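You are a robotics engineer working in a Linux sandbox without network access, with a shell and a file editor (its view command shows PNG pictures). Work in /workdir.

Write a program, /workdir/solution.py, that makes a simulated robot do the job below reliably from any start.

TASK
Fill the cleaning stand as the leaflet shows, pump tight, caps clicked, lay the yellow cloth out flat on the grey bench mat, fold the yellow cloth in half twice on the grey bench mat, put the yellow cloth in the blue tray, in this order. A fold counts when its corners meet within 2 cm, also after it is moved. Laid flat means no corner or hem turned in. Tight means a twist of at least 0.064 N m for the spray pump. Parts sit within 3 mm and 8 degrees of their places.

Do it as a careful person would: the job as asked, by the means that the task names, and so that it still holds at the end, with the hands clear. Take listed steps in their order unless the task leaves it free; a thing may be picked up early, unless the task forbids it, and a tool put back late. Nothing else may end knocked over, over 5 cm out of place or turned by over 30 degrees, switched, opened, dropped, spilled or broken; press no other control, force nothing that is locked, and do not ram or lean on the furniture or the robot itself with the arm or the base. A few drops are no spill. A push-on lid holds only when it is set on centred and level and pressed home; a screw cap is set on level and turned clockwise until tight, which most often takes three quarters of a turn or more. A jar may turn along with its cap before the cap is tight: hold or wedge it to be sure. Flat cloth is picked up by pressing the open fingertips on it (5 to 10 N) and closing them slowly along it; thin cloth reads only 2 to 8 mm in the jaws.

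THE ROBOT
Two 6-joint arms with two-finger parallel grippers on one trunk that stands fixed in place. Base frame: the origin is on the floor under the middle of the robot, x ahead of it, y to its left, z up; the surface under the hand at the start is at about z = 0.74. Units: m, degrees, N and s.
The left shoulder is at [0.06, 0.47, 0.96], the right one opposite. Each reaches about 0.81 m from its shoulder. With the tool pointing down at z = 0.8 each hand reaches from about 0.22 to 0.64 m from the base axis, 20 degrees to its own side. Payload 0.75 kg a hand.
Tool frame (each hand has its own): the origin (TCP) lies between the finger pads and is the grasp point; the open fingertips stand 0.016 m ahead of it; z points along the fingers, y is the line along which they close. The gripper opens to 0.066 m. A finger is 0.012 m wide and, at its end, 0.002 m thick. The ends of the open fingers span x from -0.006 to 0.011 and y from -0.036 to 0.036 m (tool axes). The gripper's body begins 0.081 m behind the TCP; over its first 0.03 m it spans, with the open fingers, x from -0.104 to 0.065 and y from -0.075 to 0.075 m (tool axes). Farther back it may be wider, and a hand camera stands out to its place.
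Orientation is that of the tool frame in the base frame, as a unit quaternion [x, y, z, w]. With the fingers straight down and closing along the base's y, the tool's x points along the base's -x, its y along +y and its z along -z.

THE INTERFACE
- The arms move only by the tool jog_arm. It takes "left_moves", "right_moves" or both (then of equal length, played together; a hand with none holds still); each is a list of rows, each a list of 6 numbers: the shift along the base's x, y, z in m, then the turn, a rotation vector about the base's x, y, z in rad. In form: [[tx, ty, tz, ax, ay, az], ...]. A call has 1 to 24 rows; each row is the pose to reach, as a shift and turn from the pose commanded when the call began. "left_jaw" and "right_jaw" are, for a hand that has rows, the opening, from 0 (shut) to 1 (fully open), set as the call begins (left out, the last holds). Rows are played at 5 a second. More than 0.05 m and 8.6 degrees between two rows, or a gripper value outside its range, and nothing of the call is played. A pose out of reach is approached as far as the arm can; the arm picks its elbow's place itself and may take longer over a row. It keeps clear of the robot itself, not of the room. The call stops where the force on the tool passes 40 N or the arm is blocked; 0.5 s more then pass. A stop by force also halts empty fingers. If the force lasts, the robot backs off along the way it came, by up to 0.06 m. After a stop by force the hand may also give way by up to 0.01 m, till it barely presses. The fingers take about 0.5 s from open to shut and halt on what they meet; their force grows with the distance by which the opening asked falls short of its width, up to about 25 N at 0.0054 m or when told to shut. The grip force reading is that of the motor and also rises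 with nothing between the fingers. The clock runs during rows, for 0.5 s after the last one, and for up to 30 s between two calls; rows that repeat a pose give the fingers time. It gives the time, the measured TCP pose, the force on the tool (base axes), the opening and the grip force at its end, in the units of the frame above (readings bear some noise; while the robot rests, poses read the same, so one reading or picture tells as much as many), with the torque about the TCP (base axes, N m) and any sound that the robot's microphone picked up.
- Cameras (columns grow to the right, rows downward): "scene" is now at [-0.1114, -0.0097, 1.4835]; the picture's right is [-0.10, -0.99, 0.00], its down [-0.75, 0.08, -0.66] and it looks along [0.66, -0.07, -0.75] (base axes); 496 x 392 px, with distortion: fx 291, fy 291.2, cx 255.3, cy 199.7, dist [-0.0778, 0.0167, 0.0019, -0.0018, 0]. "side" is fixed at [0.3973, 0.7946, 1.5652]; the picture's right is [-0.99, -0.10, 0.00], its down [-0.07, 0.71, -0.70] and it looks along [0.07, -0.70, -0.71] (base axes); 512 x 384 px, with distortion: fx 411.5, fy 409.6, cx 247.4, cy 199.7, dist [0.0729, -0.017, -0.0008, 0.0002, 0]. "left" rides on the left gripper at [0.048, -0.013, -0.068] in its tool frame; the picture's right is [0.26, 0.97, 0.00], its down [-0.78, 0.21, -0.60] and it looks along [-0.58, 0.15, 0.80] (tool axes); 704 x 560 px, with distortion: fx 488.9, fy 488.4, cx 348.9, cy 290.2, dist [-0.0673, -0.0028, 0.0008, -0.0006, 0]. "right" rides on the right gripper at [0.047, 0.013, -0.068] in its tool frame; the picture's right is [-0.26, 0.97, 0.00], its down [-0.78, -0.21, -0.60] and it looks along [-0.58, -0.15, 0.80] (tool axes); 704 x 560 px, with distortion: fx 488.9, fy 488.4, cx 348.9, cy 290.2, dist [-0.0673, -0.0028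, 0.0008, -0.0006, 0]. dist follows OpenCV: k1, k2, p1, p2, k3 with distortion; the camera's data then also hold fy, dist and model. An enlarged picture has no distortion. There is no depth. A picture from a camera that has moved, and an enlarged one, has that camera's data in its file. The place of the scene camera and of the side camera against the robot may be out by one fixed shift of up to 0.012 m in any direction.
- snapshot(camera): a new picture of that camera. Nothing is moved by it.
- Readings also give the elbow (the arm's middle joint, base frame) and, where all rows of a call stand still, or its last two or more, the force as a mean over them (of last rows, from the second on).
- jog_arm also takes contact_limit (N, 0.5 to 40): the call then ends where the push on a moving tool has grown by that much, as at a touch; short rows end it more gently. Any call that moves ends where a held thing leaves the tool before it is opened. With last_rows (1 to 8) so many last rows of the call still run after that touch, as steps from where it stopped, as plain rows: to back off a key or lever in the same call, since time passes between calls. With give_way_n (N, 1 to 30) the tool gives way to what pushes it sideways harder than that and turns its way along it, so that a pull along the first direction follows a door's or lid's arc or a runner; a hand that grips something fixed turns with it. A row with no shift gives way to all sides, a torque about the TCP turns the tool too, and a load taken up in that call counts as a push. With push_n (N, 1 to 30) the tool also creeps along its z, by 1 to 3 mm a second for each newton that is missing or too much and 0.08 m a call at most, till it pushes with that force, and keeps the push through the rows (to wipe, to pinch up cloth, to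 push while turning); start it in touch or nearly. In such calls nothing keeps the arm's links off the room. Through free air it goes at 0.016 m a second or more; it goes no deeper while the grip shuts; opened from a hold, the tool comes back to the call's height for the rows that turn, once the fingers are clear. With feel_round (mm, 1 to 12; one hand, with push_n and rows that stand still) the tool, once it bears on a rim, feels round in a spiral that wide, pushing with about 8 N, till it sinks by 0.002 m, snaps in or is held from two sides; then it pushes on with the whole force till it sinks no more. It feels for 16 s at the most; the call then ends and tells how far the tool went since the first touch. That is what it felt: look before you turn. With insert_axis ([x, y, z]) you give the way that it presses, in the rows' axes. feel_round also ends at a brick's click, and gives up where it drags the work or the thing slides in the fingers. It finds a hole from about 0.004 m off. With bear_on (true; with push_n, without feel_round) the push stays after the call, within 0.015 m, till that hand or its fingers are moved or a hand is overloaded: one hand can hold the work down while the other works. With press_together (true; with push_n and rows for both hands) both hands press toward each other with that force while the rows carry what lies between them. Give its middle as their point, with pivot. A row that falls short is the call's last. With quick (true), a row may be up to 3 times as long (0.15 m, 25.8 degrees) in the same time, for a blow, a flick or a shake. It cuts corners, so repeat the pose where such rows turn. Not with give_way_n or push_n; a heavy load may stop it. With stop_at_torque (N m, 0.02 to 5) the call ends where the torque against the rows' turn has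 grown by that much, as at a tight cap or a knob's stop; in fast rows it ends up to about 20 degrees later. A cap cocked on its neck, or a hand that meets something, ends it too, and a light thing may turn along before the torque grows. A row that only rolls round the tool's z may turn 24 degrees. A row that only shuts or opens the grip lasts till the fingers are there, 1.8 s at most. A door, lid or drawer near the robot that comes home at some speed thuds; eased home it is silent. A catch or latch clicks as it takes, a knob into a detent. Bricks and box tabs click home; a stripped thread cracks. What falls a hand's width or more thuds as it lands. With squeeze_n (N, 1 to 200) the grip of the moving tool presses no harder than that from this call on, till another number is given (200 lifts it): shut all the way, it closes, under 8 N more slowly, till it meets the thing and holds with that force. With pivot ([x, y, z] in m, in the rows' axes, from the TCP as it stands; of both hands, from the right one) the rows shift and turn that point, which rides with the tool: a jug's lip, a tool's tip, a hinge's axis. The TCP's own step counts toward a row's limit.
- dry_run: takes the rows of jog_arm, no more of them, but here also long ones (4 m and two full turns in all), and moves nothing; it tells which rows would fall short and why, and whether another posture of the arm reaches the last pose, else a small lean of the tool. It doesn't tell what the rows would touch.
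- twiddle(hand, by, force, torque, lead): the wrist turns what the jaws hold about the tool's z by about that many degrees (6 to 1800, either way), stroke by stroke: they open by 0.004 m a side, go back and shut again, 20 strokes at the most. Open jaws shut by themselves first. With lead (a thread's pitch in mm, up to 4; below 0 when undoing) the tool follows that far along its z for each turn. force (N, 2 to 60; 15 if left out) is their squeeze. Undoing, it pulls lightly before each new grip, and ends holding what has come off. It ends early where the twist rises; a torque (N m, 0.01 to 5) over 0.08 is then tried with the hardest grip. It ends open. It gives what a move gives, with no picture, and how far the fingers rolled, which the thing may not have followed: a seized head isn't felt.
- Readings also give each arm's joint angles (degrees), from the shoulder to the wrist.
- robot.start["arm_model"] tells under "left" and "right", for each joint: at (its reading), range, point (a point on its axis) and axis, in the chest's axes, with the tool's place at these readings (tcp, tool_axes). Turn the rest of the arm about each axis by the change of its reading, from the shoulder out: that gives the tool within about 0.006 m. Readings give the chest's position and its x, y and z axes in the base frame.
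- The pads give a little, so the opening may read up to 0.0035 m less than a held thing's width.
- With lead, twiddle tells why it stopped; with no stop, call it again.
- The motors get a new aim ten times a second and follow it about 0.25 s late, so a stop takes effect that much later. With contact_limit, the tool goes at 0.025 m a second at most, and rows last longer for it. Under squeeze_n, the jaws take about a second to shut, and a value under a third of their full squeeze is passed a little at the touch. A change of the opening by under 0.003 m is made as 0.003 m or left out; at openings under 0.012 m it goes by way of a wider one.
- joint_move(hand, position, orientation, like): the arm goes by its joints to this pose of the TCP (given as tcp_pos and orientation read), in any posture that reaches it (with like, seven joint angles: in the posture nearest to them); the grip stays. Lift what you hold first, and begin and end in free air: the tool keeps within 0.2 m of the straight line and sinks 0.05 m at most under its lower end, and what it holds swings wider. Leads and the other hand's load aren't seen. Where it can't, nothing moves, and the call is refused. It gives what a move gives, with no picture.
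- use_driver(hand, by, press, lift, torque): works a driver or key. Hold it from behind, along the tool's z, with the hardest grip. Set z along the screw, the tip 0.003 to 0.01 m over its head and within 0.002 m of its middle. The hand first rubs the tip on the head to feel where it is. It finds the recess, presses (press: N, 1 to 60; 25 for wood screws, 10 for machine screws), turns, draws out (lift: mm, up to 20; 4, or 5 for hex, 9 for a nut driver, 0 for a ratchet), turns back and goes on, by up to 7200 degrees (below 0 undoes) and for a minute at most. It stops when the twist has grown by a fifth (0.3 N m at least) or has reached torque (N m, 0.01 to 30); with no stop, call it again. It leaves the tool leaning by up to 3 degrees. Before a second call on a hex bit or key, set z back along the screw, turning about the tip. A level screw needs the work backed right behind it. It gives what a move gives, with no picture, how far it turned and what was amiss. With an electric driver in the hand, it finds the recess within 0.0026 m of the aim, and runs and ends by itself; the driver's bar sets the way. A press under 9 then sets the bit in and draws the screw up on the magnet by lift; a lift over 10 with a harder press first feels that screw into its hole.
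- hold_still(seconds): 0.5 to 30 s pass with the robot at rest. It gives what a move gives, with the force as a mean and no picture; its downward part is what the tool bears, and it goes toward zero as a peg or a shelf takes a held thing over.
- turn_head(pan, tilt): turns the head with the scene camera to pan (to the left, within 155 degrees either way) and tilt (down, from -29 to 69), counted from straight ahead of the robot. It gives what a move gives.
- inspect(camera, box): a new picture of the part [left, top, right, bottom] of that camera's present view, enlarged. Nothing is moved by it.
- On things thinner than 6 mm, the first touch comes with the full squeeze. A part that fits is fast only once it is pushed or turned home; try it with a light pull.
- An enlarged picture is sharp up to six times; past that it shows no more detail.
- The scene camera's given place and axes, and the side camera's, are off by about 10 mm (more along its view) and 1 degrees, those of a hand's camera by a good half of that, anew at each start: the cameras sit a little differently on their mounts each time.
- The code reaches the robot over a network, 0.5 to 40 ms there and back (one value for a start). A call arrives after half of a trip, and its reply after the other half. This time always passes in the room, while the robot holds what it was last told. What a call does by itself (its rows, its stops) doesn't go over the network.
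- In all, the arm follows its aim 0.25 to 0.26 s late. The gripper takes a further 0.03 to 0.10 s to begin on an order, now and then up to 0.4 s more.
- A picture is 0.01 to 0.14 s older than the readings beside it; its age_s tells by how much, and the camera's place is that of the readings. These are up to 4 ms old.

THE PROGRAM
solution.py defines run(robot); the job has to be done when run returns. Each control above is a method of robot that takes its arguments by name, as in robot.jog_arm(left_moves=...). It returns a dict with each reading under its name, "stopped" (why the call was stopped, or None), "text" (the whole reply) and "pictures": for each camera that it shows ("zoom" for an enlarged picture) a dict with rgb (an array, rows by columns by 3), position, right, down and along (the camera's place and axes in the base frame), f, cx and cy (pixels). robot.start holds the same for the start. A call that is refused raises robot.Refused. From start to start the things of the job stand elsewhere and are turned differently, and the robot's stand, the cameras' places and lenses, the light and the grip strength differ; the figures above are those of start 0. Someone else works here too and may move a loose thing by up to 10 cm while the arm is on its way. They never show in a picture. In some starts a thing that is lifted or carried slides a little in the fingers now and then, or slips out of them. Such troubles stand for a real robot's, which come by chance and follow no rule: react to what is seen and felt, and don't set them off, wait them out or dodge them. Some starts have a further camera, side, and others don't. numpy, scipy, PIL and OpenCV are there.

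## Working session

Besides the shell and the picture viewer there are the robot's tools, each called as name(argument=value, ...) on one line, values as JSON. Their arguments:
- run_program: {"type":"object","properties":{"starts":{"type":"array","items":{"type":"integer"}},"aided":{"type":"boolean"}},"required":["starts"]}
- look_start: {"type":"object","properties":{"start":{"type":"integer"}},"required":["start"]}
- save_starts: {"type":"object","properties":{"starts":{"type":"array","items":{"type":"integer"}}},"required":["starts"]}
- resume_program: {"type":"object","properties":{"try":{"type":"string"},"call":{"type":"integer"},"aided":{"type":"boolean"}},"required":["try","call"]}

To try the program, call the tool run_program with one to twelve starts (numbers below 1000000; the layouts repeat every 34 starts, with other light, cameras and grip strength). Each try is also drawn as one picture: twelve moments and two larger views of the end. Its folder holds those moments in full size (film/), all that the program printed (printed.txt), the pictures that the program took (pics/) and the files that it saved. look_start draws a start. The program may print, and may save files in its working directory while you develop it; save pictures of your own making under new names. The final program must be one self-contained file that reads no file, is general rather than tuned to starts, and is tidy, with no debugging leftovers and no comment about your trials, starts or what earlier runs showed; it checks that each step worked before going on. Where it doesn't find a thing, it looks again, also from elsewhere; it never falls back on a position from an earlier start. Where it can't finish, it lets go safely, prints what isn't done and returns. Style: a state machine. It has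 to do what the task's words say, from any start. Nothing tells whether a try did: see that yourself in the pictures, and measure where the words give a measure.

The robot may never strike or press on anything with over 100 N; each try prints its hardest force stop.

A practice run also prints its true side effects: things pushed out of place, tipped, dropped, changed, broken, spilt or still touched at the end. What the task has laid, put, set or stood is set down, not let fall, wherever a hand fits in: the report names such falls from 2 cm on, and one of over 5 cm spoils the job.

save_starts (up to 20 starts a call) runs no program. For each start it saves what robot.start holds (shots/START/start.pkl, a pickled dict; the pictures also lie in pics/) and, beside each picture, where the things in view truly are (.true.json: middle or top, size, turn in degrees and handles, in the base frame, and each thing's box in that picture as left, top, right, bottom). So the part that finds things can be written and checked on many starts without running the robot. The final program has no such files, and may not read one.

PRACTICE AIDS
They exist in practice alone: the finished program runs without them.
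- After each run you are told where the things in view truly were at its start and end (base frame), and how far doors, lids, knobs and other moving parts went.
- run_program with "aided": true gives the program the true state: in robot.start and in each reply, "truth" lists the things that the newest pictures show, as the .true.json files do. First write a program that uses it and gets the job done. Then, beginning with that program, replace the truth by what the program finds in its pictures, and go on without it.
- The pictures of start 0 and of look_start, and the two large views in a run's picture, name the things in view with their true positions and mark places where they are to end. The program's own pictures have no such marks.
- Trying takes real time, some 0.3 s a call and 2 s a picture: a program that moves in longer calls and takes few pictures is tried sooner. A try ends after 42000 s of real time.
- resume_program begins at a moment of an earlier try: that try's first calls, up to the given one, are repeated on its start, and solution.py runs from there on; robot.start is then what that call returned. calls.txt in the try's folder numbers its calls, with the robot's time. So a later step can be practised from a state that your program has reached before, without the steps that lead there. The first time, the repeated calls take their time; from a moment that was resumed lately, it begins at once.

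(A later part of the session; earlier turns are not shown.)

View /tmp/m.png

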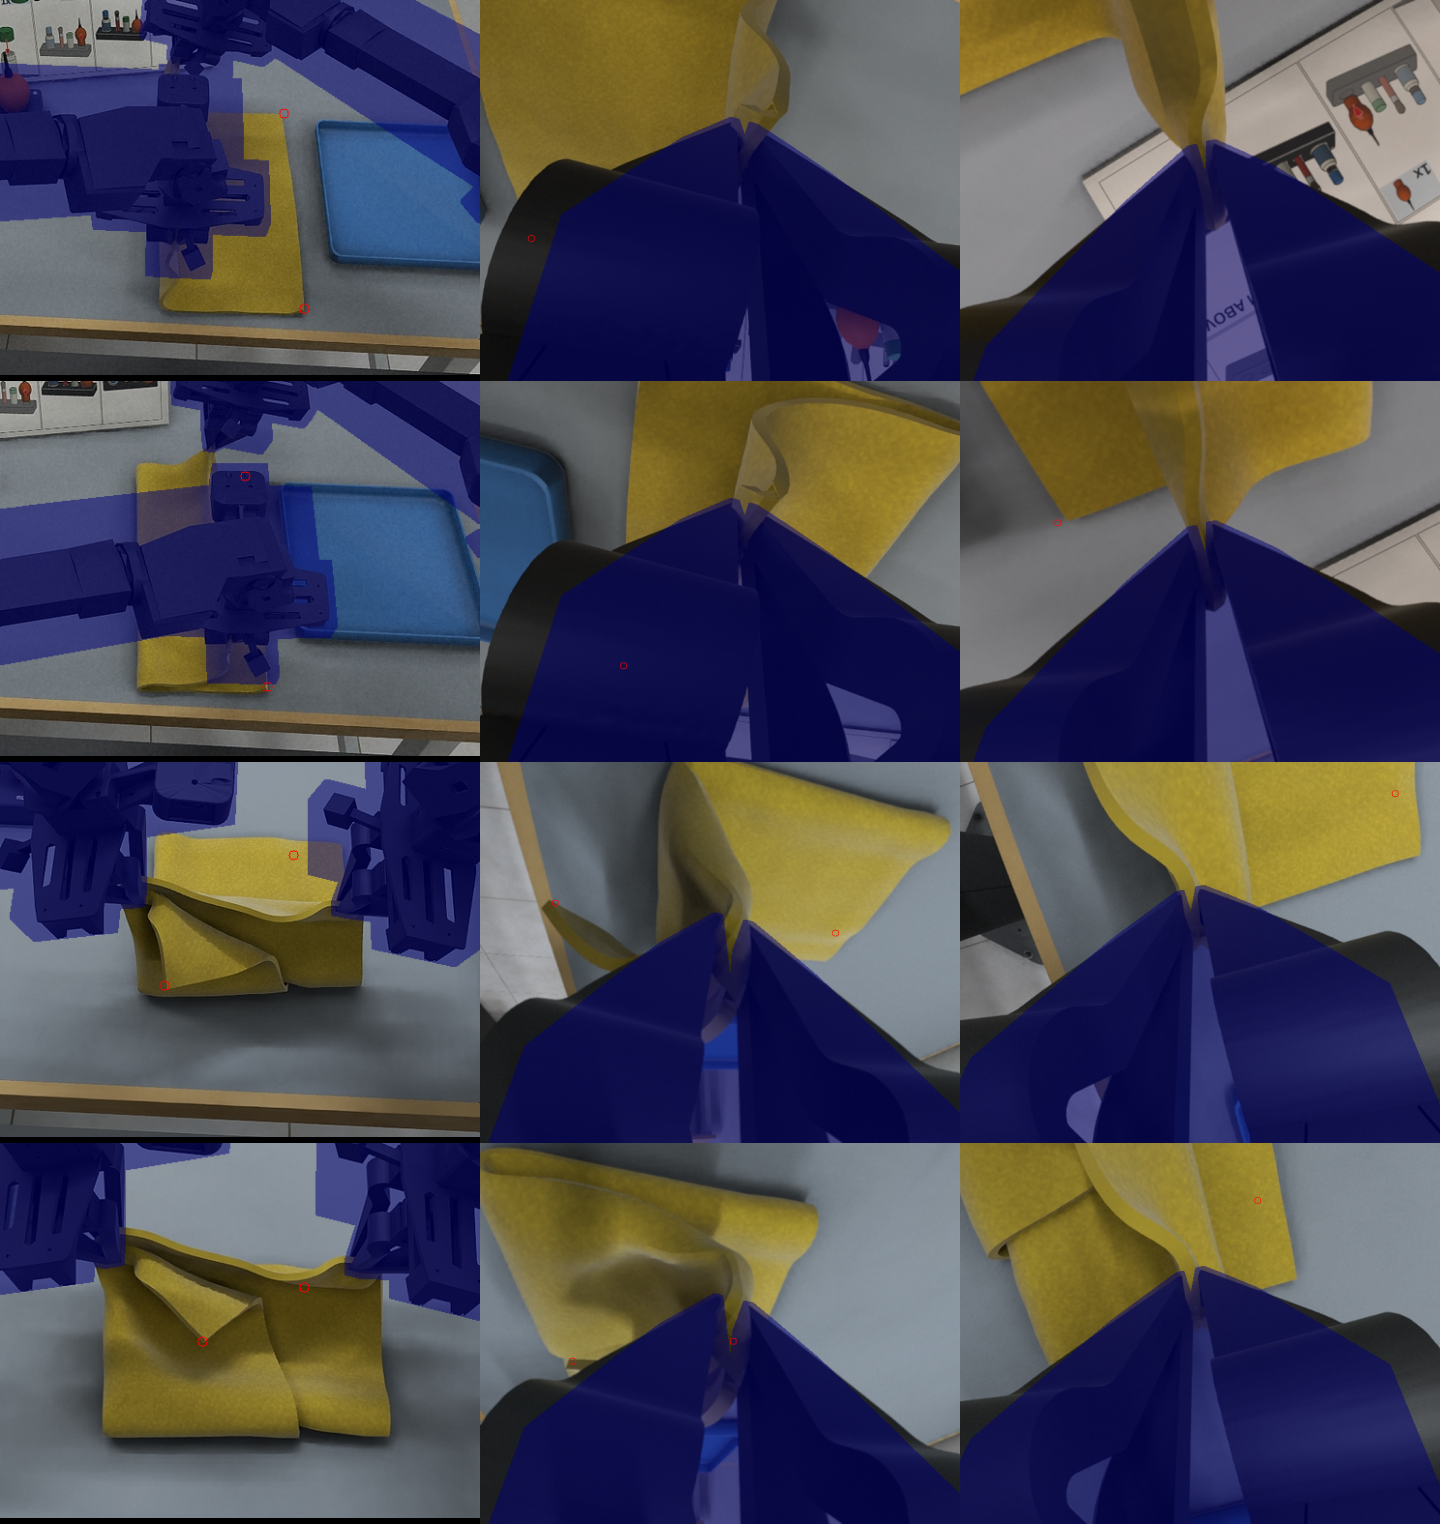

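```bash
cd /workdir; ls; wc -l parts/*
```

```text
dev
out
parts
parts_013
parts_014
parts_015
parts_016
pics
runs
shots
solution.py
start0
   210 parts/p00_base.py
    66 parts/p10_kin.py
    80 parts/p20_body.py
   166 parts/p30_calib.py
    62 parts/p31_fingers.py
   201 parts/p40_arm.py
   258 parts/p50_shapes.py
   151 parts/p55_things.py
   192 parts/p60_see.py
   192 parts/p65_bench.py
   142 parts/p70_plan.py
    41 parts/p72_mover.py
   334 parts/p75_stand.py
    88 parts/p80_outline.py
   564 parts/p85_cloth.py
   191 parts/p90_job.py
  2938 total
```

```bash
cd /workdir; cat parts/p85_cloth.py
```

```text
# ---------------------------------------------------------------- holding the cloth

TIP = Pose(FINGERTIP, np.eye(3))
PEEK = Pose([0.028, 0, -0.09], np.eye(3))
# How far a hand with the cloth in it may lean outward from its shoulder and sideways, the least first.
LEANS = sorted(itertools.product(np.arange(-24, 77, 4) * DEG, np.arange(-32, 33, 8) * DEG),
               key=lambda lean: np.hypot(lean[0], 1.5 * lean[1]))
SIDE = {"left": 1, "right": -1}
AHEAD, LEFT = np.eye(3)[:2]
LEAST_GAP, GOOD_GAP = 0.036, 0.06  # between the two arms


def cheapest(planner, options):
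    """The plan, without its cost, for the best of the options; the planner raises Trouble where it finds none."""
    plans = []
    for option in options:
        with suppress(Trouble):
            plans.append(planner(*option))
    if not plans:
        raise Trouble("the cloth is out of reach")
    return min(plans, key=lambda plan: plan[0])[1:]


def gap_between(points, others):
    return min(cKDTree(points).query(others, distance_upper_bound=GOOD_GAP)[0].min(), GOOD_GAP)


def patch(corner, first, second):
    """Points all over the parallelogram that two sides span from a corner."""
    shares = np.linspace(0, 1, 16)
    return (corner + shares[:, None, None] * first + shares[:, None] * second).reshape(-1, 3)


class Pinch:
    """A hold on a hem: one fingertip starts just outside it, the other one a bite inside."""

    def __init__(self, hem, inward, bite, layers=1):
        self.inward, self.bite, self.layers, self.opening = inward, bite, layers, bite + 0.008
        self.spot = at_height(hem + inward * (bite - self.opening / 2), TABLE)
        self.tool, self.yaw, self.pinned = None, 0.0, None
        self.flap, self.beside = bite, 0.0

    def tool_at(self, yaw, tilt):
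        """The tool with its open fingertips on the table, the outer one lower by the cloth's thickness."""
        R = tool_down(yaw, tilt)
        R = turn(np.cross(self.closing(R), UP) * (self.layers * LAYER - 0.001) / self.opening) @ R
        return Pose(at_height(self.spot - R @ FINGERTIP, TABLE + fingertip_drop(R, self.opening)), R)

    def closing(self, R):
        """The way from the outer finger to the inner one."""
        return R[:, 1] * np.sign(R[:, 1] @ self.inward)

    def shift(self, shift):
        self.spot, self.tool = self.spot + at_height(shift, 0), self.tool.shifted(at_height(shift, 0))


class Holder(Mover):
    """Takes hold of the cloth, carries it and lets it go."""

    def __init__(self, bench):
        super().__init__(bench)
        self.holding = []

    def look(self, layers=1):
        """The cloth's whole outline, with the hands out of the way."""
        self.park()
        rough = Outline(self.cell.view("scene"))
        view = self.cell.view("scene", rough.points, 0.04)
        self.bench.mark_cloth([view])
        return Outline(view, layers)

    def tip(self, hand):
        return self.cell.arms[hand].pose * TIP

    def arms_gap(self, poses, width):
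        """How far the arms keep from each other, truly or as the robot reckons it from its readings."""
        if len(poses) < 2:
            return np.inf
        read = {hand: forward(hand, inverse(hand, poses[hand]) - self.cell.calibration.offsets(hand)) for hand in HANDS}
        return min(gap_between(*(arm_skin(hand, both[hand], width) for hand in HANDS)) for both in (poses, read))

    def ways_to(self, hand, pinch, most_skew, end):
        """Costs, yaws and tool poses for a pinch, the plainest first; end is a place and a turn for the wrist to get to."""
        ways = [(abs(tilt) + abs(skew) * 45 / max(most_skew, 45), bearing(pinch.inward) + (skew + flip) * DEG, tilt * DEG)
                for skew in range(-most_skew, most_skew + 1, 15) for flip in (-90, 90) for tilt in range(-30, 46, 5)]
        for cost, yaw, tilt in sorted(ways):
            tool = pinch.tool_at(yaw, tilt)
            if all(within_reach(hand, pose, 20 * DEG) for pose in (tool, tool * PEEK)):
                first = inverse(hand, tool)[5]
                last = inverse(hand, Pose(end[0], tool_down(yaw + end[1])))[5] if end else first
                if not end or abs(last) < 150 * DEG and abs(last - first) < np.pi:
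                    room = self.bench.arm_room(hand, tool, pinch.opening, ["cloth"])
                    if room > 0.001 and self.bench.arm_room(hand, tool * PEEK, JAW_SPAN, ["cloth"]) > 0.008:
                        yield cost + posture_cost(hand, tool) + abs(last) / DEG / 10 + 15 * (room < 0.005), yaw, tool

    def plan_pinches(self, pinches, most_skew, ends=None):
        """Give the pinches the best tool poses that go together; returns what they cost."""
        ways = [[(*way, arm_skin(hand, way[2], pinch.opening)) for way in itertools.islice(
            self.ways_to(hand, pinch, most_skew, ends and ends[hand]), 8 if len(pinches) == 1 else 60)]
            for hand, pinch in pinches.items()]
        best = np.inf, None
        for choice in sorted(itertools.product(*ways), key=lambda choice: sum(way[0] for way in choice)):
            cost = sum(way[0] for way in choice)
            if cost < best[0] and (len(choice) == 1 or gap_between(choice[0][3], choice[1][3]) > LEAST_GAP):
                gap = min(self.arms_gap({hand: way[2] * back for hand, way in zip(pinches, choice)}, width)
                          for back, width in ((UNTURNED, 0.045), (PEEK, JAW_SPAN)))
                cost += 1.5 * max(GOOD_GAP - gap, 0) / MM
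                best = (cost, choice) if gap > LEAST_GAP and cost < best[0] else best
        if not best[1]:
            raise Trouble("the cloth is out of reach")
        for pinch, way in zip(pinches.values(), best[1]):
            pinch.yaw, pinch.tool = way[1:3]
        return best[0]

    def held_at(self, hand, tip, R):
        """The tool with its fingertips there that leans least from R, within reach and clear of the things."""
        outward = unit(at_height(tip - SHOULDER[hand], 0))
        for out, aside in LEANS:
            pose = Pose(tip, turn(np.cross(outward, UP) * out + outward * aside) @ R) * TIP.inverse()
            roll, pitch = inverse(hand, pose)[3:5]
            if (within_reach(hand, pose, 22 * DEG) and abs(roll) < 70 * DEG and 23 * DEG < pitch < 116 * DEG
                    and self.bench.arm_room(hand, pose, 0.025, ["cloth"]) > 0.003):
                return pose
        raise Trouble(f"the {hand} hand cannot hold the cloth where it has to")

    def shifted_hold(self, hand, shift):
        """The tool with its fingertips shifted from where they are, or as near to that as the arm gets."""
        tip = self.tip(hand).shifted(shift)
        try:
            return self.held_at(hand, tip.p, tip.R)
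        except Trouble:
            return pulled_in(hand, tip * TIP.inverse())

    def posed(self, pinches, tips, turning=0.0, upright=True):
        """Tool poses that have the pinched spots at these places, turned by that much; two hands lean apart."""
        middle = np.mean(list(tips.values()), 0)
        for apart in (12, 24, 36) if upright else (0, 8, 16):
            poses = {hand: self.held_at(hand, tips[hand], turn(np.cross(unit(middle - tips[hand]), UP) * apart * DEG)
                                        @ rot_z(turning) @ (tool_down(pinch.yaw) if upright else pinch.tool.R))
                     for hand, pinch in pinches.items()}
            if self.arms_gap(poses, 0.02) > LEAST_GAP:
                return poses
        raise Trouble("the hands would come too near each other")

    def sweep(self, waypoints, step=0.03):
        """Lead the fingertips straight from one set of tool poses to the next, and check that they keep the cloth."""
        if not waypoints:
            return
        arms = self.cell.arms
        paths = {hand: [arms[hand].pose] for hand in waypoints[0]}
        for poses in waypoints:
            legs = {hand: (path[-1] * TIP, poses[hand] * TIP) for hand, path in paths.items()}
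            shares = max((eased(start.offset_to(end), step) for start, end in legs.values()), key=len)
            for hand, (start, end) in legs.items():
                paths[hand] += [start.toward(end, share) * TIP.inverse() for share in shares]
        self.cell.follow({hand: path[1:] for hand, path in paths.items()})
        note("  swept", [(hand, (arms[hand].pose.p - path[-1].p) * 1e3, arms[hand].width) for hand, path in paths.items()])
        if any(arms[hand].width < 0.0008 for hand in self.holding):
            raise Trouble("the cloth has slipped out of the fingers")

    def peek(self, pinches):
        """Go above the pinches with open fingers; returns the outline that each hand's camera sees."""
        self.park(set(HANDS) - set(pinches))
        self.travel({hand: pinch.tool * PEEK for hand, pinch in pinches.items()}, JAW_SPAN)
        return {hand: Outline(self.cell.view(hand), pinch.layers) for hand, pinch in pinches.items()}

    def take(self, pinches):
        """Press the open fingertips on the cloth, close them along it and lift it a little."""
        cell, arms = self.cell, self.cell.arms
        above = {z: {hand: pinch.tool.shifted(UP * z * MM) for hand, pinch in pinches.items()} for z in (70, 35, 20, 1)}
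        cell.move_both(above[70], 0.03, {hand: pinch.opening for hand, pinch in pinches.items()}, squeeze_n=200)
        self.sweep([above[20]], 0.02)
        self.sweep([above[1]], 0.008)
        self.press_down(pinches)
        for hand, pinch in pinches.items():
            pinch.pinned = self.tip(hand).p + pinch.closing(arms[hand].pose.R) * arms[hand].width / 2
        self.holding = list(pinches)
        self.close_slowly(pinches)
        note("  pinched", [(hand, (arms[hand].pose.p - pinches[hand].tool.p) * 1e3, arms[hand].width) for hand in pinches])
        self.sweep([above[35]], 0.015)
        for hand in pinches:
            if not arms[hand].anchored:
                cell.anchor(hand, arms[hand].pose.shifted(UP * 0.015))
        probe("taken")

    def press_down(self, pinches):
        """Push harder, a few newtons at a time, till the fingertips are down and sink no more."""
        arms, pressing = self.cell.arms, list(pinches)
        for _ in range(4):
            before = {hand: arms[hand].pose.p[2] for hand in pressing}
            self.cell.play({hand: [arms[hand].aim + arms[hand].pushing(-UP * 4)] for hand in pressing})
            note("  press", [(hand, (arms[hand].pose.p - pinches[hand].tool.p) * 1e3, arms[hand].force) for hand in pressing])
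            pressing = [hand for hand in pressing if arms[hand].force[2] < 12
                        and not before[hand] - 0.0015 < arms[hand].pose.p[2] < pinches[hand].tool.p[2] + 0.002]
            if not pressing:
                break

    def close_slowly(self, pinches):
        for share in (0.65, 0.3, 0):
            self.cell.grip({hand: pinch.opening * share for hand, pinch in pinches.items()}, 1 if share else 2)

    def let_go(self, outward=np.zeros(3)):
        """Open the fingers, stroke the held hem that way, and lift them off."""
        hands = self.holding
        self.cell.grip({hand: self.cell.arms[hand].width + 0.018 for hand in hands}, 2, squeeze_n=200)
        self.holding = []
        self.sweep([{hand: self.shifted_hold(hand, outward + UP * rise) for hand in hands} for rise in (0.008, 0.07)], 0.02)

    def put_down(self):
        """Lower whatever is held of the cloth, and let go of it."""
        hands, self.holding = [hand for hand in self.holding if self.cell.arms[hand].width > 0.0008], []
        if hands:
            self.sweep([{hand: self.shifted_hold(hand, UP * (TABLE + 0.03 - self.tip(hand).p[2])) for hand in hands}])
            self.holding = hands
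            self.let_go()


# ---------------------------------------------------------------- spreading the cloth

BITE, BESIDE = 0.035, 0.016
HANGING, HALF_HEM = CLOTH_SIDE - BITE, 0.13
# The way of a single held corner, from the work place: high enough for the cloth to hang free, then down to its near left.
TRAIL = np.array([[0.15, 0, 0.42], [0.24, -0.12, 0.4], [0.18, -0.05, 0.27], [0.035, 0.125, 0.014]])


def turning_to_square(left, right):
    """How far two corners have to be turned to lie side by side."""
    return wrap(np.pi / 2 - bearing(left.place - right.place))


def laying_line(start, end, hanging):
    """Distances along the table and heights through which a hanging cloth is laid down taut, with a drag at first."""
    slack = max(start - end - hanging - 0.02, 0)
    return [(start, hanging + 0.002), (start - 0.028, hanging - 0.01), (start - slack - 0.06, hanging - 0.04),
            (end + 0.06, 0.06), (end, 0.014)]


class Spreader(Holder):
    """Gets the cloth flat by hanging it from two corners, or by drawing one corner out."""

    def __init__(self, bench):
        super().__init__(bench)
        self.chance = np.random.default_rng(0)
        self.area_when_hung, self.last_held, self.setbacks = 0.0, [], 0

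    def near_edge(self):
        """How near to the robot the cloth may lie on the mat."""
        return max(self.bench.mat_point(0.008, 0)[0], PLATFORM_EDGE[0] + 0.085)

    def crowding(self, points):
        """How much the things crowd a cloth that covers these points."""
        return sum(max(0, 1 - thing.distance(points + UP * 0.01).min() / 0.04) ** 2 for thing in self.bench.others())

    def work_place(self):
        """The middle of the near hem, for a cloth that lies clear of the things and near to both hands."""
        square = patch(-LEFT * CLOTH_SIDE / 2, AHEAD * CLOTH_SIDE, LEFT * CLOTH_SIDE)
        near, tray = self.near_edge(), self.bench.things["tray"].pose.p
        places = [np.array([near + x, tray[1] + y, TABLE]) for x in (0, 0.01) for y in np.arange(0.24, 0.42, 0.005)]
        return min(places, key=lambda place: self.crowding(square + place) + abs(place[1]) - place[0])

    def choices(self, outline, place, stuck):
        """The corners and pairs of corners by which to take the cloth, each with its worth."""
        def trust(corner):
            spent = self.setbacks and any(length(at_height(corner.place - spot, 0)) < 0.07 for spot in self.last_held)
            return (0.1 + 0.9 * corner.quality) * (0.35 if spent else 1)

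        options = []
        for corner in outline.corners:
            pull = at_height(place + LEFT * 0.13 - corner.place, 0)
            gain = ramp(length(pull), 0.03, 0.1) * (1 - 0.5 * unit(pull) @ corner.inward) / 1.5
            options.append((trust(corner) * (1 + corner.sharpness if stuck else 0.25 * gain + 0.02), (corner,)))
        for pair in itertools.permutations(outline.corners, 2):
            if 0.12 < length(pair[0].place - pair[1].place) < 0.33:
                run = min(outline.run_between(*pair), outline.run_between(*pair[::-1]))
                ease = 1 - 0.15 * abs(turning_to_square(*pair)) - (pair[0].place[0] + pair[1].place[0]) / 2 + place[0]
                options.append((trust(pair[0]) * trust(pair[1]) * ease * (0.1 + np.exp(-((run - CLOTH_SIDE) / 0.07) ** 2)), pair))
< truncated lines 277-321 >
....5, 1, 1, 1))
        else:
            rise = 0.03 + 0.12 * ramp(unit(goal - spot) @ corner.inward, 0, 0.7)
            stations = [(spot + (goal - spot) * share + UP * z, share) for share, z in ((0.2, rise), (0.6, rise), (1, 0))]
        return cost, pinches, [self.posed(pinches, {hand: tip}, turning * share) for tip, share in stations]

    def plan_hang(self, place, *pair):
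        """Both hands lift a corner each, and bring them side by side over the work place."""
        turning, along = turning_to_square(*pair), unit(pair[0].place - pair[1].place)
        if abs(turning) > 125 * DEG:
            raise Trouble("the arms would cross")
        pinches = {}
        for hand, corner in zip(HANDS, pair):
            hem = corner.edges[np.argmax(corner.edges @ along * -SIDE[hand])]
            inward = np.cross(hem, UP) * np.sign(np.cross(hem, UP) @ corner.inward)
            pinches[hand] = Pinch(corner.place + (corner.inward @ hem) * hem * BESIDE * 1.4, inward, BITE)
        self.plan_pinches(pinches, 90, {hand: (place + LEFT * SIDE[hand] * 0.135, turning) for hand in HANDS})
        start, gap = (pinches["left"].spot + pinches["right"].spot) / 2, length(pinches["left"].spot - pinches["right"].spot)
        waypoints = []
        for share, z in ((0, 0.12), (0.3, 0.2), (0.65, 0.27), (1, HANGING + 0.055)):
            middle, half = start + (place + AHEAD * 0.15 - start) * share + UP * z, (gap + (0.19 - gap) * share) / 2
            tips = {hand: middle + rot_z(turning * share) @ along * SIDE[hand] * half for hand in HANDS}
            waypoints.append(self.posed(pinches, tips, turning * share))
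        self.plan_lay(pinches, place, HALF_HEM, turning)
        return pinches, waypoints

    def level_with(self, pinches, place, half, turning, ahead, z):
        """Tool poses for a hem that hangs square to the work place."""
        return self.posed(pinches, {hand: place + [ahead, SIDE[hand] * half, z] for hand in HANDS}, turning)

    def plan_lay(self, pinches, place, half, turning):
        """The way on which the hanging cloth is laid down toward the robot, from as far ahead as there is room."""
        hem = np.outer(np.linspace(-1, 1, 16) * CLOTH_SIDE / 2, LEFT) + place + UP * 0.01
        for ahead in np.arange(0.36, 0.265, -0.01):
            if self.bench.room(hem + AHEAD * ahead, ["cloth", "tray"]).min() > 0.008:
                spots = [(ahead, HANGING + 0.03)] + laying_line(ahead, min(BITE, ahead - 0.28), HANGING)
                try:
                    return [self.level_with(pinches, place, half, turning, *spot) for spot in spots]
                except Trouble:
                    continue
        raise Trouble("there is no room to lay the cloth out")

    def half_gap(self):
        return length(self.tip("left").p - self.tip("right").p) / 2

    def pull_taut(self, pinches, place, turning):
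        """Take the hands apart till the cloth holds them back; returns whether it did within one side's length."""
        lags = []
        for half in np.arange(0.103, CLOTH_SIDE / 2 + 0.005, 0.007):
            self.sweep([self.level_with(pinches, place, half, turning, 0.15, HANGING + 0.055)])
            lags.append(half - self.half_gap())
            note("  stretch", half * 2e3, self.half_gap() * 2e3)
            if lags[-1] > min(min(lags) + 0.003, 0.006):
                return True
        return False

    def lay_out(self, pinches, place, turning):
        """Pull the held hem taut and lay the cloth down; corners that prove to be opposite are not laid side by side."""
        taut = self.pull_taut(pinches, place, turning)
        probe("hang")
        if not taut:
            self.cell.grip({"left": 0.04}, 2)
            self.holding = ["right"]
            self.park(["left"])
            self.sweep([self.posed({"right": pinches["right"]}, {"right": tip}, turning) for tip in place + TRAIL])
            return
        try:
            waypoints = self.plan_lay(pinches, place, self.half_gap() - 0.001, turning)
        except Trouble:
            waypoints = self.plan_lay(pinches, place, HALF_HEM, turning)
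        note("  lay from", (waypoints[0]["left"] * TIP).p[0] - place[0])
        self.sweep(waypoints[:1], 0.025)
        self.cell.grip(dict.fromkeys(HANDS, 0), 3)
        self.sweep(waypoints[1:], 0.015)
        probe("laid")


# ---------------------------------------------------------------- folding the cloth and putting it away

FLAP_LOSS = {1: 0.002, 2: -0.0035}  # by how much the hem lands short of where it was pinched, for so many layers
# The second fold takes more length from the outer layer than from the inner one. The first fold is made a little askew,
# with its upper layer that far ahead and aside, so that both ends of the strip share the difference.
LEAD, LEAD_ASIDE = 0.009, 0.006
STACK_BITE = 0.052


def folding_way(ends, layers):
    """The way in which the held side goes to meet these ends: to the right for the first fold, ahead for the second."""
    return np.cross(UP, unit(ends[1] - ends[0])) * (-1 if layers == 1 else 1)


class Folder(Spreader):
    """Folds the flat cloth corner to corner, and lays the folded cloth in the tray."""

    def __init__(self, bench):
        super().__init__(bench)
        self.open_sides = [-LEFT, AHEAD]

    def near_pinches(self, quad, layers, ends=None):
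        """Pinches for both hands by the corners of the quad's near side."""
        along = unit(quad[1] - quad[0])
        pinches = {hand: Pinch(corner + along * SIDE[hand] * BESIDE, np.cross(UP, along), BITE, layers)
                   for hand, corner in zip(HANDS, quad)}
        self.plan_pinches(pinches, 15, ends)
        return pinches

    def strip_places(self):
        """The corners of strips that the first fold may leave, pointing ahead, the handiest first."""
        places, near = [], self.near_edge()
        for y, skew in itertools.product(np.arange(-0.15, 0.05, 0.01), np.arange(-24, 1, 6) * DEG):
            ahead, left = heading(skew) * CLOTH_SIDE, heading(skew + np.pi / 2) * CLOTH_SIDE / 2
            corner = np.array([near + left[0] / 2, y, TABLE]) - left / 2
            cost = self.crowding(patch(corner - 0.25 * left, ahead, 1.3 * left)) + 4 * abs(y + 0.06) + 0.8 * abs(skew)
            places.append((cost, corner + np.array([left, 0 * left, ahead, ahead + left])))
        return [quad for _, quad in sorted(places, key=lambda place: place[0])]

    def half_lay(self, pinches, ends, turning):
        """The way on which a hanging cloth is laid down sideways to its middle, beginning with its hem at these ends."""
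        along, half = unit(ends[1] - ends[0]), length(pinches["left"].spot - pinches["right"].spot) / 2
        line = ((-0.045, HANGING + 0.045), (-0.045, HANGING + 0.002), (-0.017, HANGING - 0.01), (0.045, HANGING - 0.04),
                (0.15, 0.118))
        return [self.posed(pinches, {hand: ends.mean(0) + np.cross(UP, along) * back + UP * z - along * SIDE[hand] * half * 0.99
                                     for hand in HANDS}, turning) for back, z in line]

    def plan_first_fold(self, quad):
        """Pinches on the near hem, the way on which the far half is then laid down sideways, and where it ends."""
        for strip in self.strip_places()[:16]:
            ends, along = strip[1:3], unit(strip[2] - strip[1])
            turning = wrap(bearing(along) - bearing(quad[1] - quad[0]))
            with suppress(Trouble):
                self.plan_second_fold(strip)
                pinches = self.near_pinches(quad, 1, {hand: (end, turning) for hand, end in zip(HANDS, ends)})
                spots = np.array([pinch.spot for pinch in pinches.values()])
                half, above = (spots[0] - spots[1]) / 2, ends.mean(0) - np.cross(UP, along) * 0.045
                rise = [spots.mean(0) + AHEAD * x + UP * z for x, z in ((0.04, 0.13), (0.11, HANGING + 0.03))]
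                stations = [(middle, 0) for middle in rise] + [
                    (at_height(rise[1] + (above - rise[1]) * share, TABLE + HANGING + 0.045), share) for share in (1 / 3, 2 / 3)]
                waypoints = [self.posed(pinches, {hand: middle + rot_z(turning * share) @ half * SIDE[hand] * 0.99
                                                  for hand in HANDS}, turning * share) for middle, share in stations]
                return pinches, waypoints + self.half_lay(pinches, ends, turning), ends
        raise Trouble("there is no room to fold the cloth")

    def plan_second_fold(self, quad):
        """Pinches on the strip's near end, the way on which they draw it nearer, and where its far end then is."""
        pinches = self.near_pinches(quad, 2)
        spots, ahead = np.mean([pinch.spot for pinch in pinches.values()], 0), unit(quad[2:].mean(0) - quad[:2].mean(0))
        shift = ahead * min(0.01, self.near_edge() + 0.01 - spots[0])
        landed, lifted = (self.posed(pinches, {hand: pinch.spot + shift + ahead * x + UP * z for hand, pinch in pinches.items()},
                                     upright=False) for x, z in ((0.18, 0.02), (0, 0.12)))
        return pinches, [lifted], quad[[3, 2]] + shift - ahead * 0.075

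    def sight_corner(self, hand, outline, pinch, place, inward):
        """The corner that a pinch belongs to, as the hand's camera sees it; the pinch is moved along with it."""
        seen = corner_near([outline], place, inward, 0.02)
        note("  corner", hand, None if seen is None else (seen - place) * 1e3)
        if seen is not None:
            pinch.shift(seen - place)
            return seen
        line = pinch.spot + np.outer(np.arange(-0.06, 0.02, 0.001), pinch.inward) + UP * pinch.layers * LAYER
        hem = line[outline.view.pick(outline.mask, outline.view.project(line)).argmax()]
        off = (hem - pinch.spot) @ pinch.inward + pinch.bite - pinch.opening / 2
        if abs(off) > 0.015:
            raise Trouble("the cloth is not where it was")
        pinch.shift(pinch.inward * off)
        return place + pinch.inward * off

    def sight_ends(self, guesses, way, reach, layers):
        """Where the ends of the side that lies on the table are, as far as the head's or the hands' cameras see them."""
        along = unit(guesses[1] - guesses[0])
        inwards, found = [unit(along * side - way) for side in (1, -1)], [None, None]
        for cameras in (["scene"], HANDS):
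            if any(place is None for place in found):
                outlines = [Outline(self.cell.view(camera, *((guesses, 0.08) if camera == "scene" else ())), layers)
                            for camera in cameras]
                found = [corner_near(outlines, guess, inward, reach) if place is None else place
                         for place, guess, inward in zip(found, guesses, inwards)]
                note("  ends", cameras, [f if f is None else (f - g)[:2] * 1e3 for f, g in zip(found, guesses)])
                probe("ends", found)
        shifts = [place - guess for place, guess in zip(found, guesses) if place is not None]
        return np.array(found) if len(shifts) == 2 else guesses + sum(shifts)

    def take_corners(self, quad, pinches):
        """Take the near side, and note how far from its corners each hand holds it."""
        along, inward = unit(quad[1] - quad[0]), pinches["left"].inward
        corners = [self.sight_corner(hand, near, pinches[hand], corner, unit(inward + along * SIDE[hand]))
                   for (hand, near), corner in zip(self.peek(pinches).items(), quad)]
        self.take(pinches)
        for pinch, corner in zip(pinches.values(), corners):
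            pinch.flap, pinch.beside = (pinch.pinned - corner) @ inward, (pinch.pinned - corner) @ along
        note("  flaps", {h: (p.flap * 1e3, p.beside * 1e3, self.cell.arms[h].width * 1e3) for h, p in pinches.items()})

    def on_arc(self, pinches, ends, angle):
        """Tool poses on the arc about the crease, that far before the held corners come to lie on the ends."""
        layers, along = pinches["left"].layers, unit(ends[1] - ends[0])
        way, low, tips = folding_way(ends, layers), 0.009 + 2 * layers * LAYER, {}
        for (hand, pinch), end in zip(pinches.items(), ends):
            radius = CLOTH_SIDE / 2 - pinch.flap
            lead = (along * LEAD + way * SIDE[hand] * LEAD_ASIDE) * (layers == 1) * (1 + np.cos(angle)) / 2
            back = pinch.flap - FLAP_LOSS[layers] + radius * (1 - np.cos(angle))
            tips[hand] = at_height(end + along * pinch.beside + lead - way * back, TABLE + low + (radius - low) * np.sin(angle))
        turning = wrap(bearing(np.cross(UP, along)) - bearing(pinches["left"].inward))
        return self.posed(pinches, tips, turning, upright=layers == 1)

    def land(self, pinches, waypoints, ends):
        """Take the held side along the waypoints, then lay its corners on those of the opposite side."""
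        layers = pinches["left"].layers
        self.sweep(waypoints[:-4], 0.025)
        self.sweep(waypoints[-4:], 0.015)
        for reach, angles in ((0.06, [90]), (0.025, [70, 50, 30]), (0.015, [15, 0])):
            ends = self.sight_ends(ends, folding_way(ends, layers), reach, layers)
            self.sweep([self.on_arc(pinches, ends, angle * DEG) for angle in angles], 0.013)
        probe("folded")
        self.open_sides[layers - 1] = folding_way(ends, layers)
        self.let_go(self.open_sides[layers - 1] * 0.015)

    def fold(self, quad, pinches, waypoints, ends):
        note("  FOLD", pinches["left"].layers, ends)
        self.take_corners(quad, pinches)
        self.land(pinches, waypoints, ends)

    def stow(self, outline):
        """Lift the folded cloth by its four corners and lay it down along the tray's diagonal."""
        quad, tray = outline.quad(), self.bench.things["tray"].pose
        corner = quad[(quad @ sum(self.open_sides)).argmax()]
        inward, diagonal = unit(quad.mean(0) - corner), 2 * length(quad.mean(0) - corner)
        way = max((tray.R @ heading(angle * DEG) for angle in range(45, 360, 90)), key=lambda way: -way @ inward)
        turning = wrap(bearing(-way) - bearing(inward))
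        pinch = Pinch(corner, inward, STACK_BITE, 4)
        pinches, hanging = {"right": pinch}, diagonal - STACK_BITE
        self.plan_pinches(pinches, 15, {"right": (tray.p, turning)})
        waypoints = [self.posed(pinches, {"right": pinch.spot + inward * 0.03 + UP * (hanging + 0.05)})]
        line = [(0.125, hanging + 0.04)] + laying_line(0.125, STACK_BITE - 0.01 - diagonal / 2, hanging)
        waypoints += [self.posed(pinches, {"right": tray.p - way * back + UP * (z + 0.016)}, turning) for back, z in line]
        self.sight_corner("right", self.peek(pinches)["right"], pinch, corner, inward)
        self.take(pinches)
        self.sweep(waypoints[:1], 0.015)
        probe("stack up")
        self.sweep(waypoints[1:2], 0.02)
        self.sweep(waypoints[2:], 0.012)
        probe("stack down")
        self.let_go(way * 0.015)
        self.open_sides = [rot_z(turning) @ side for side in self.open_sides]
```

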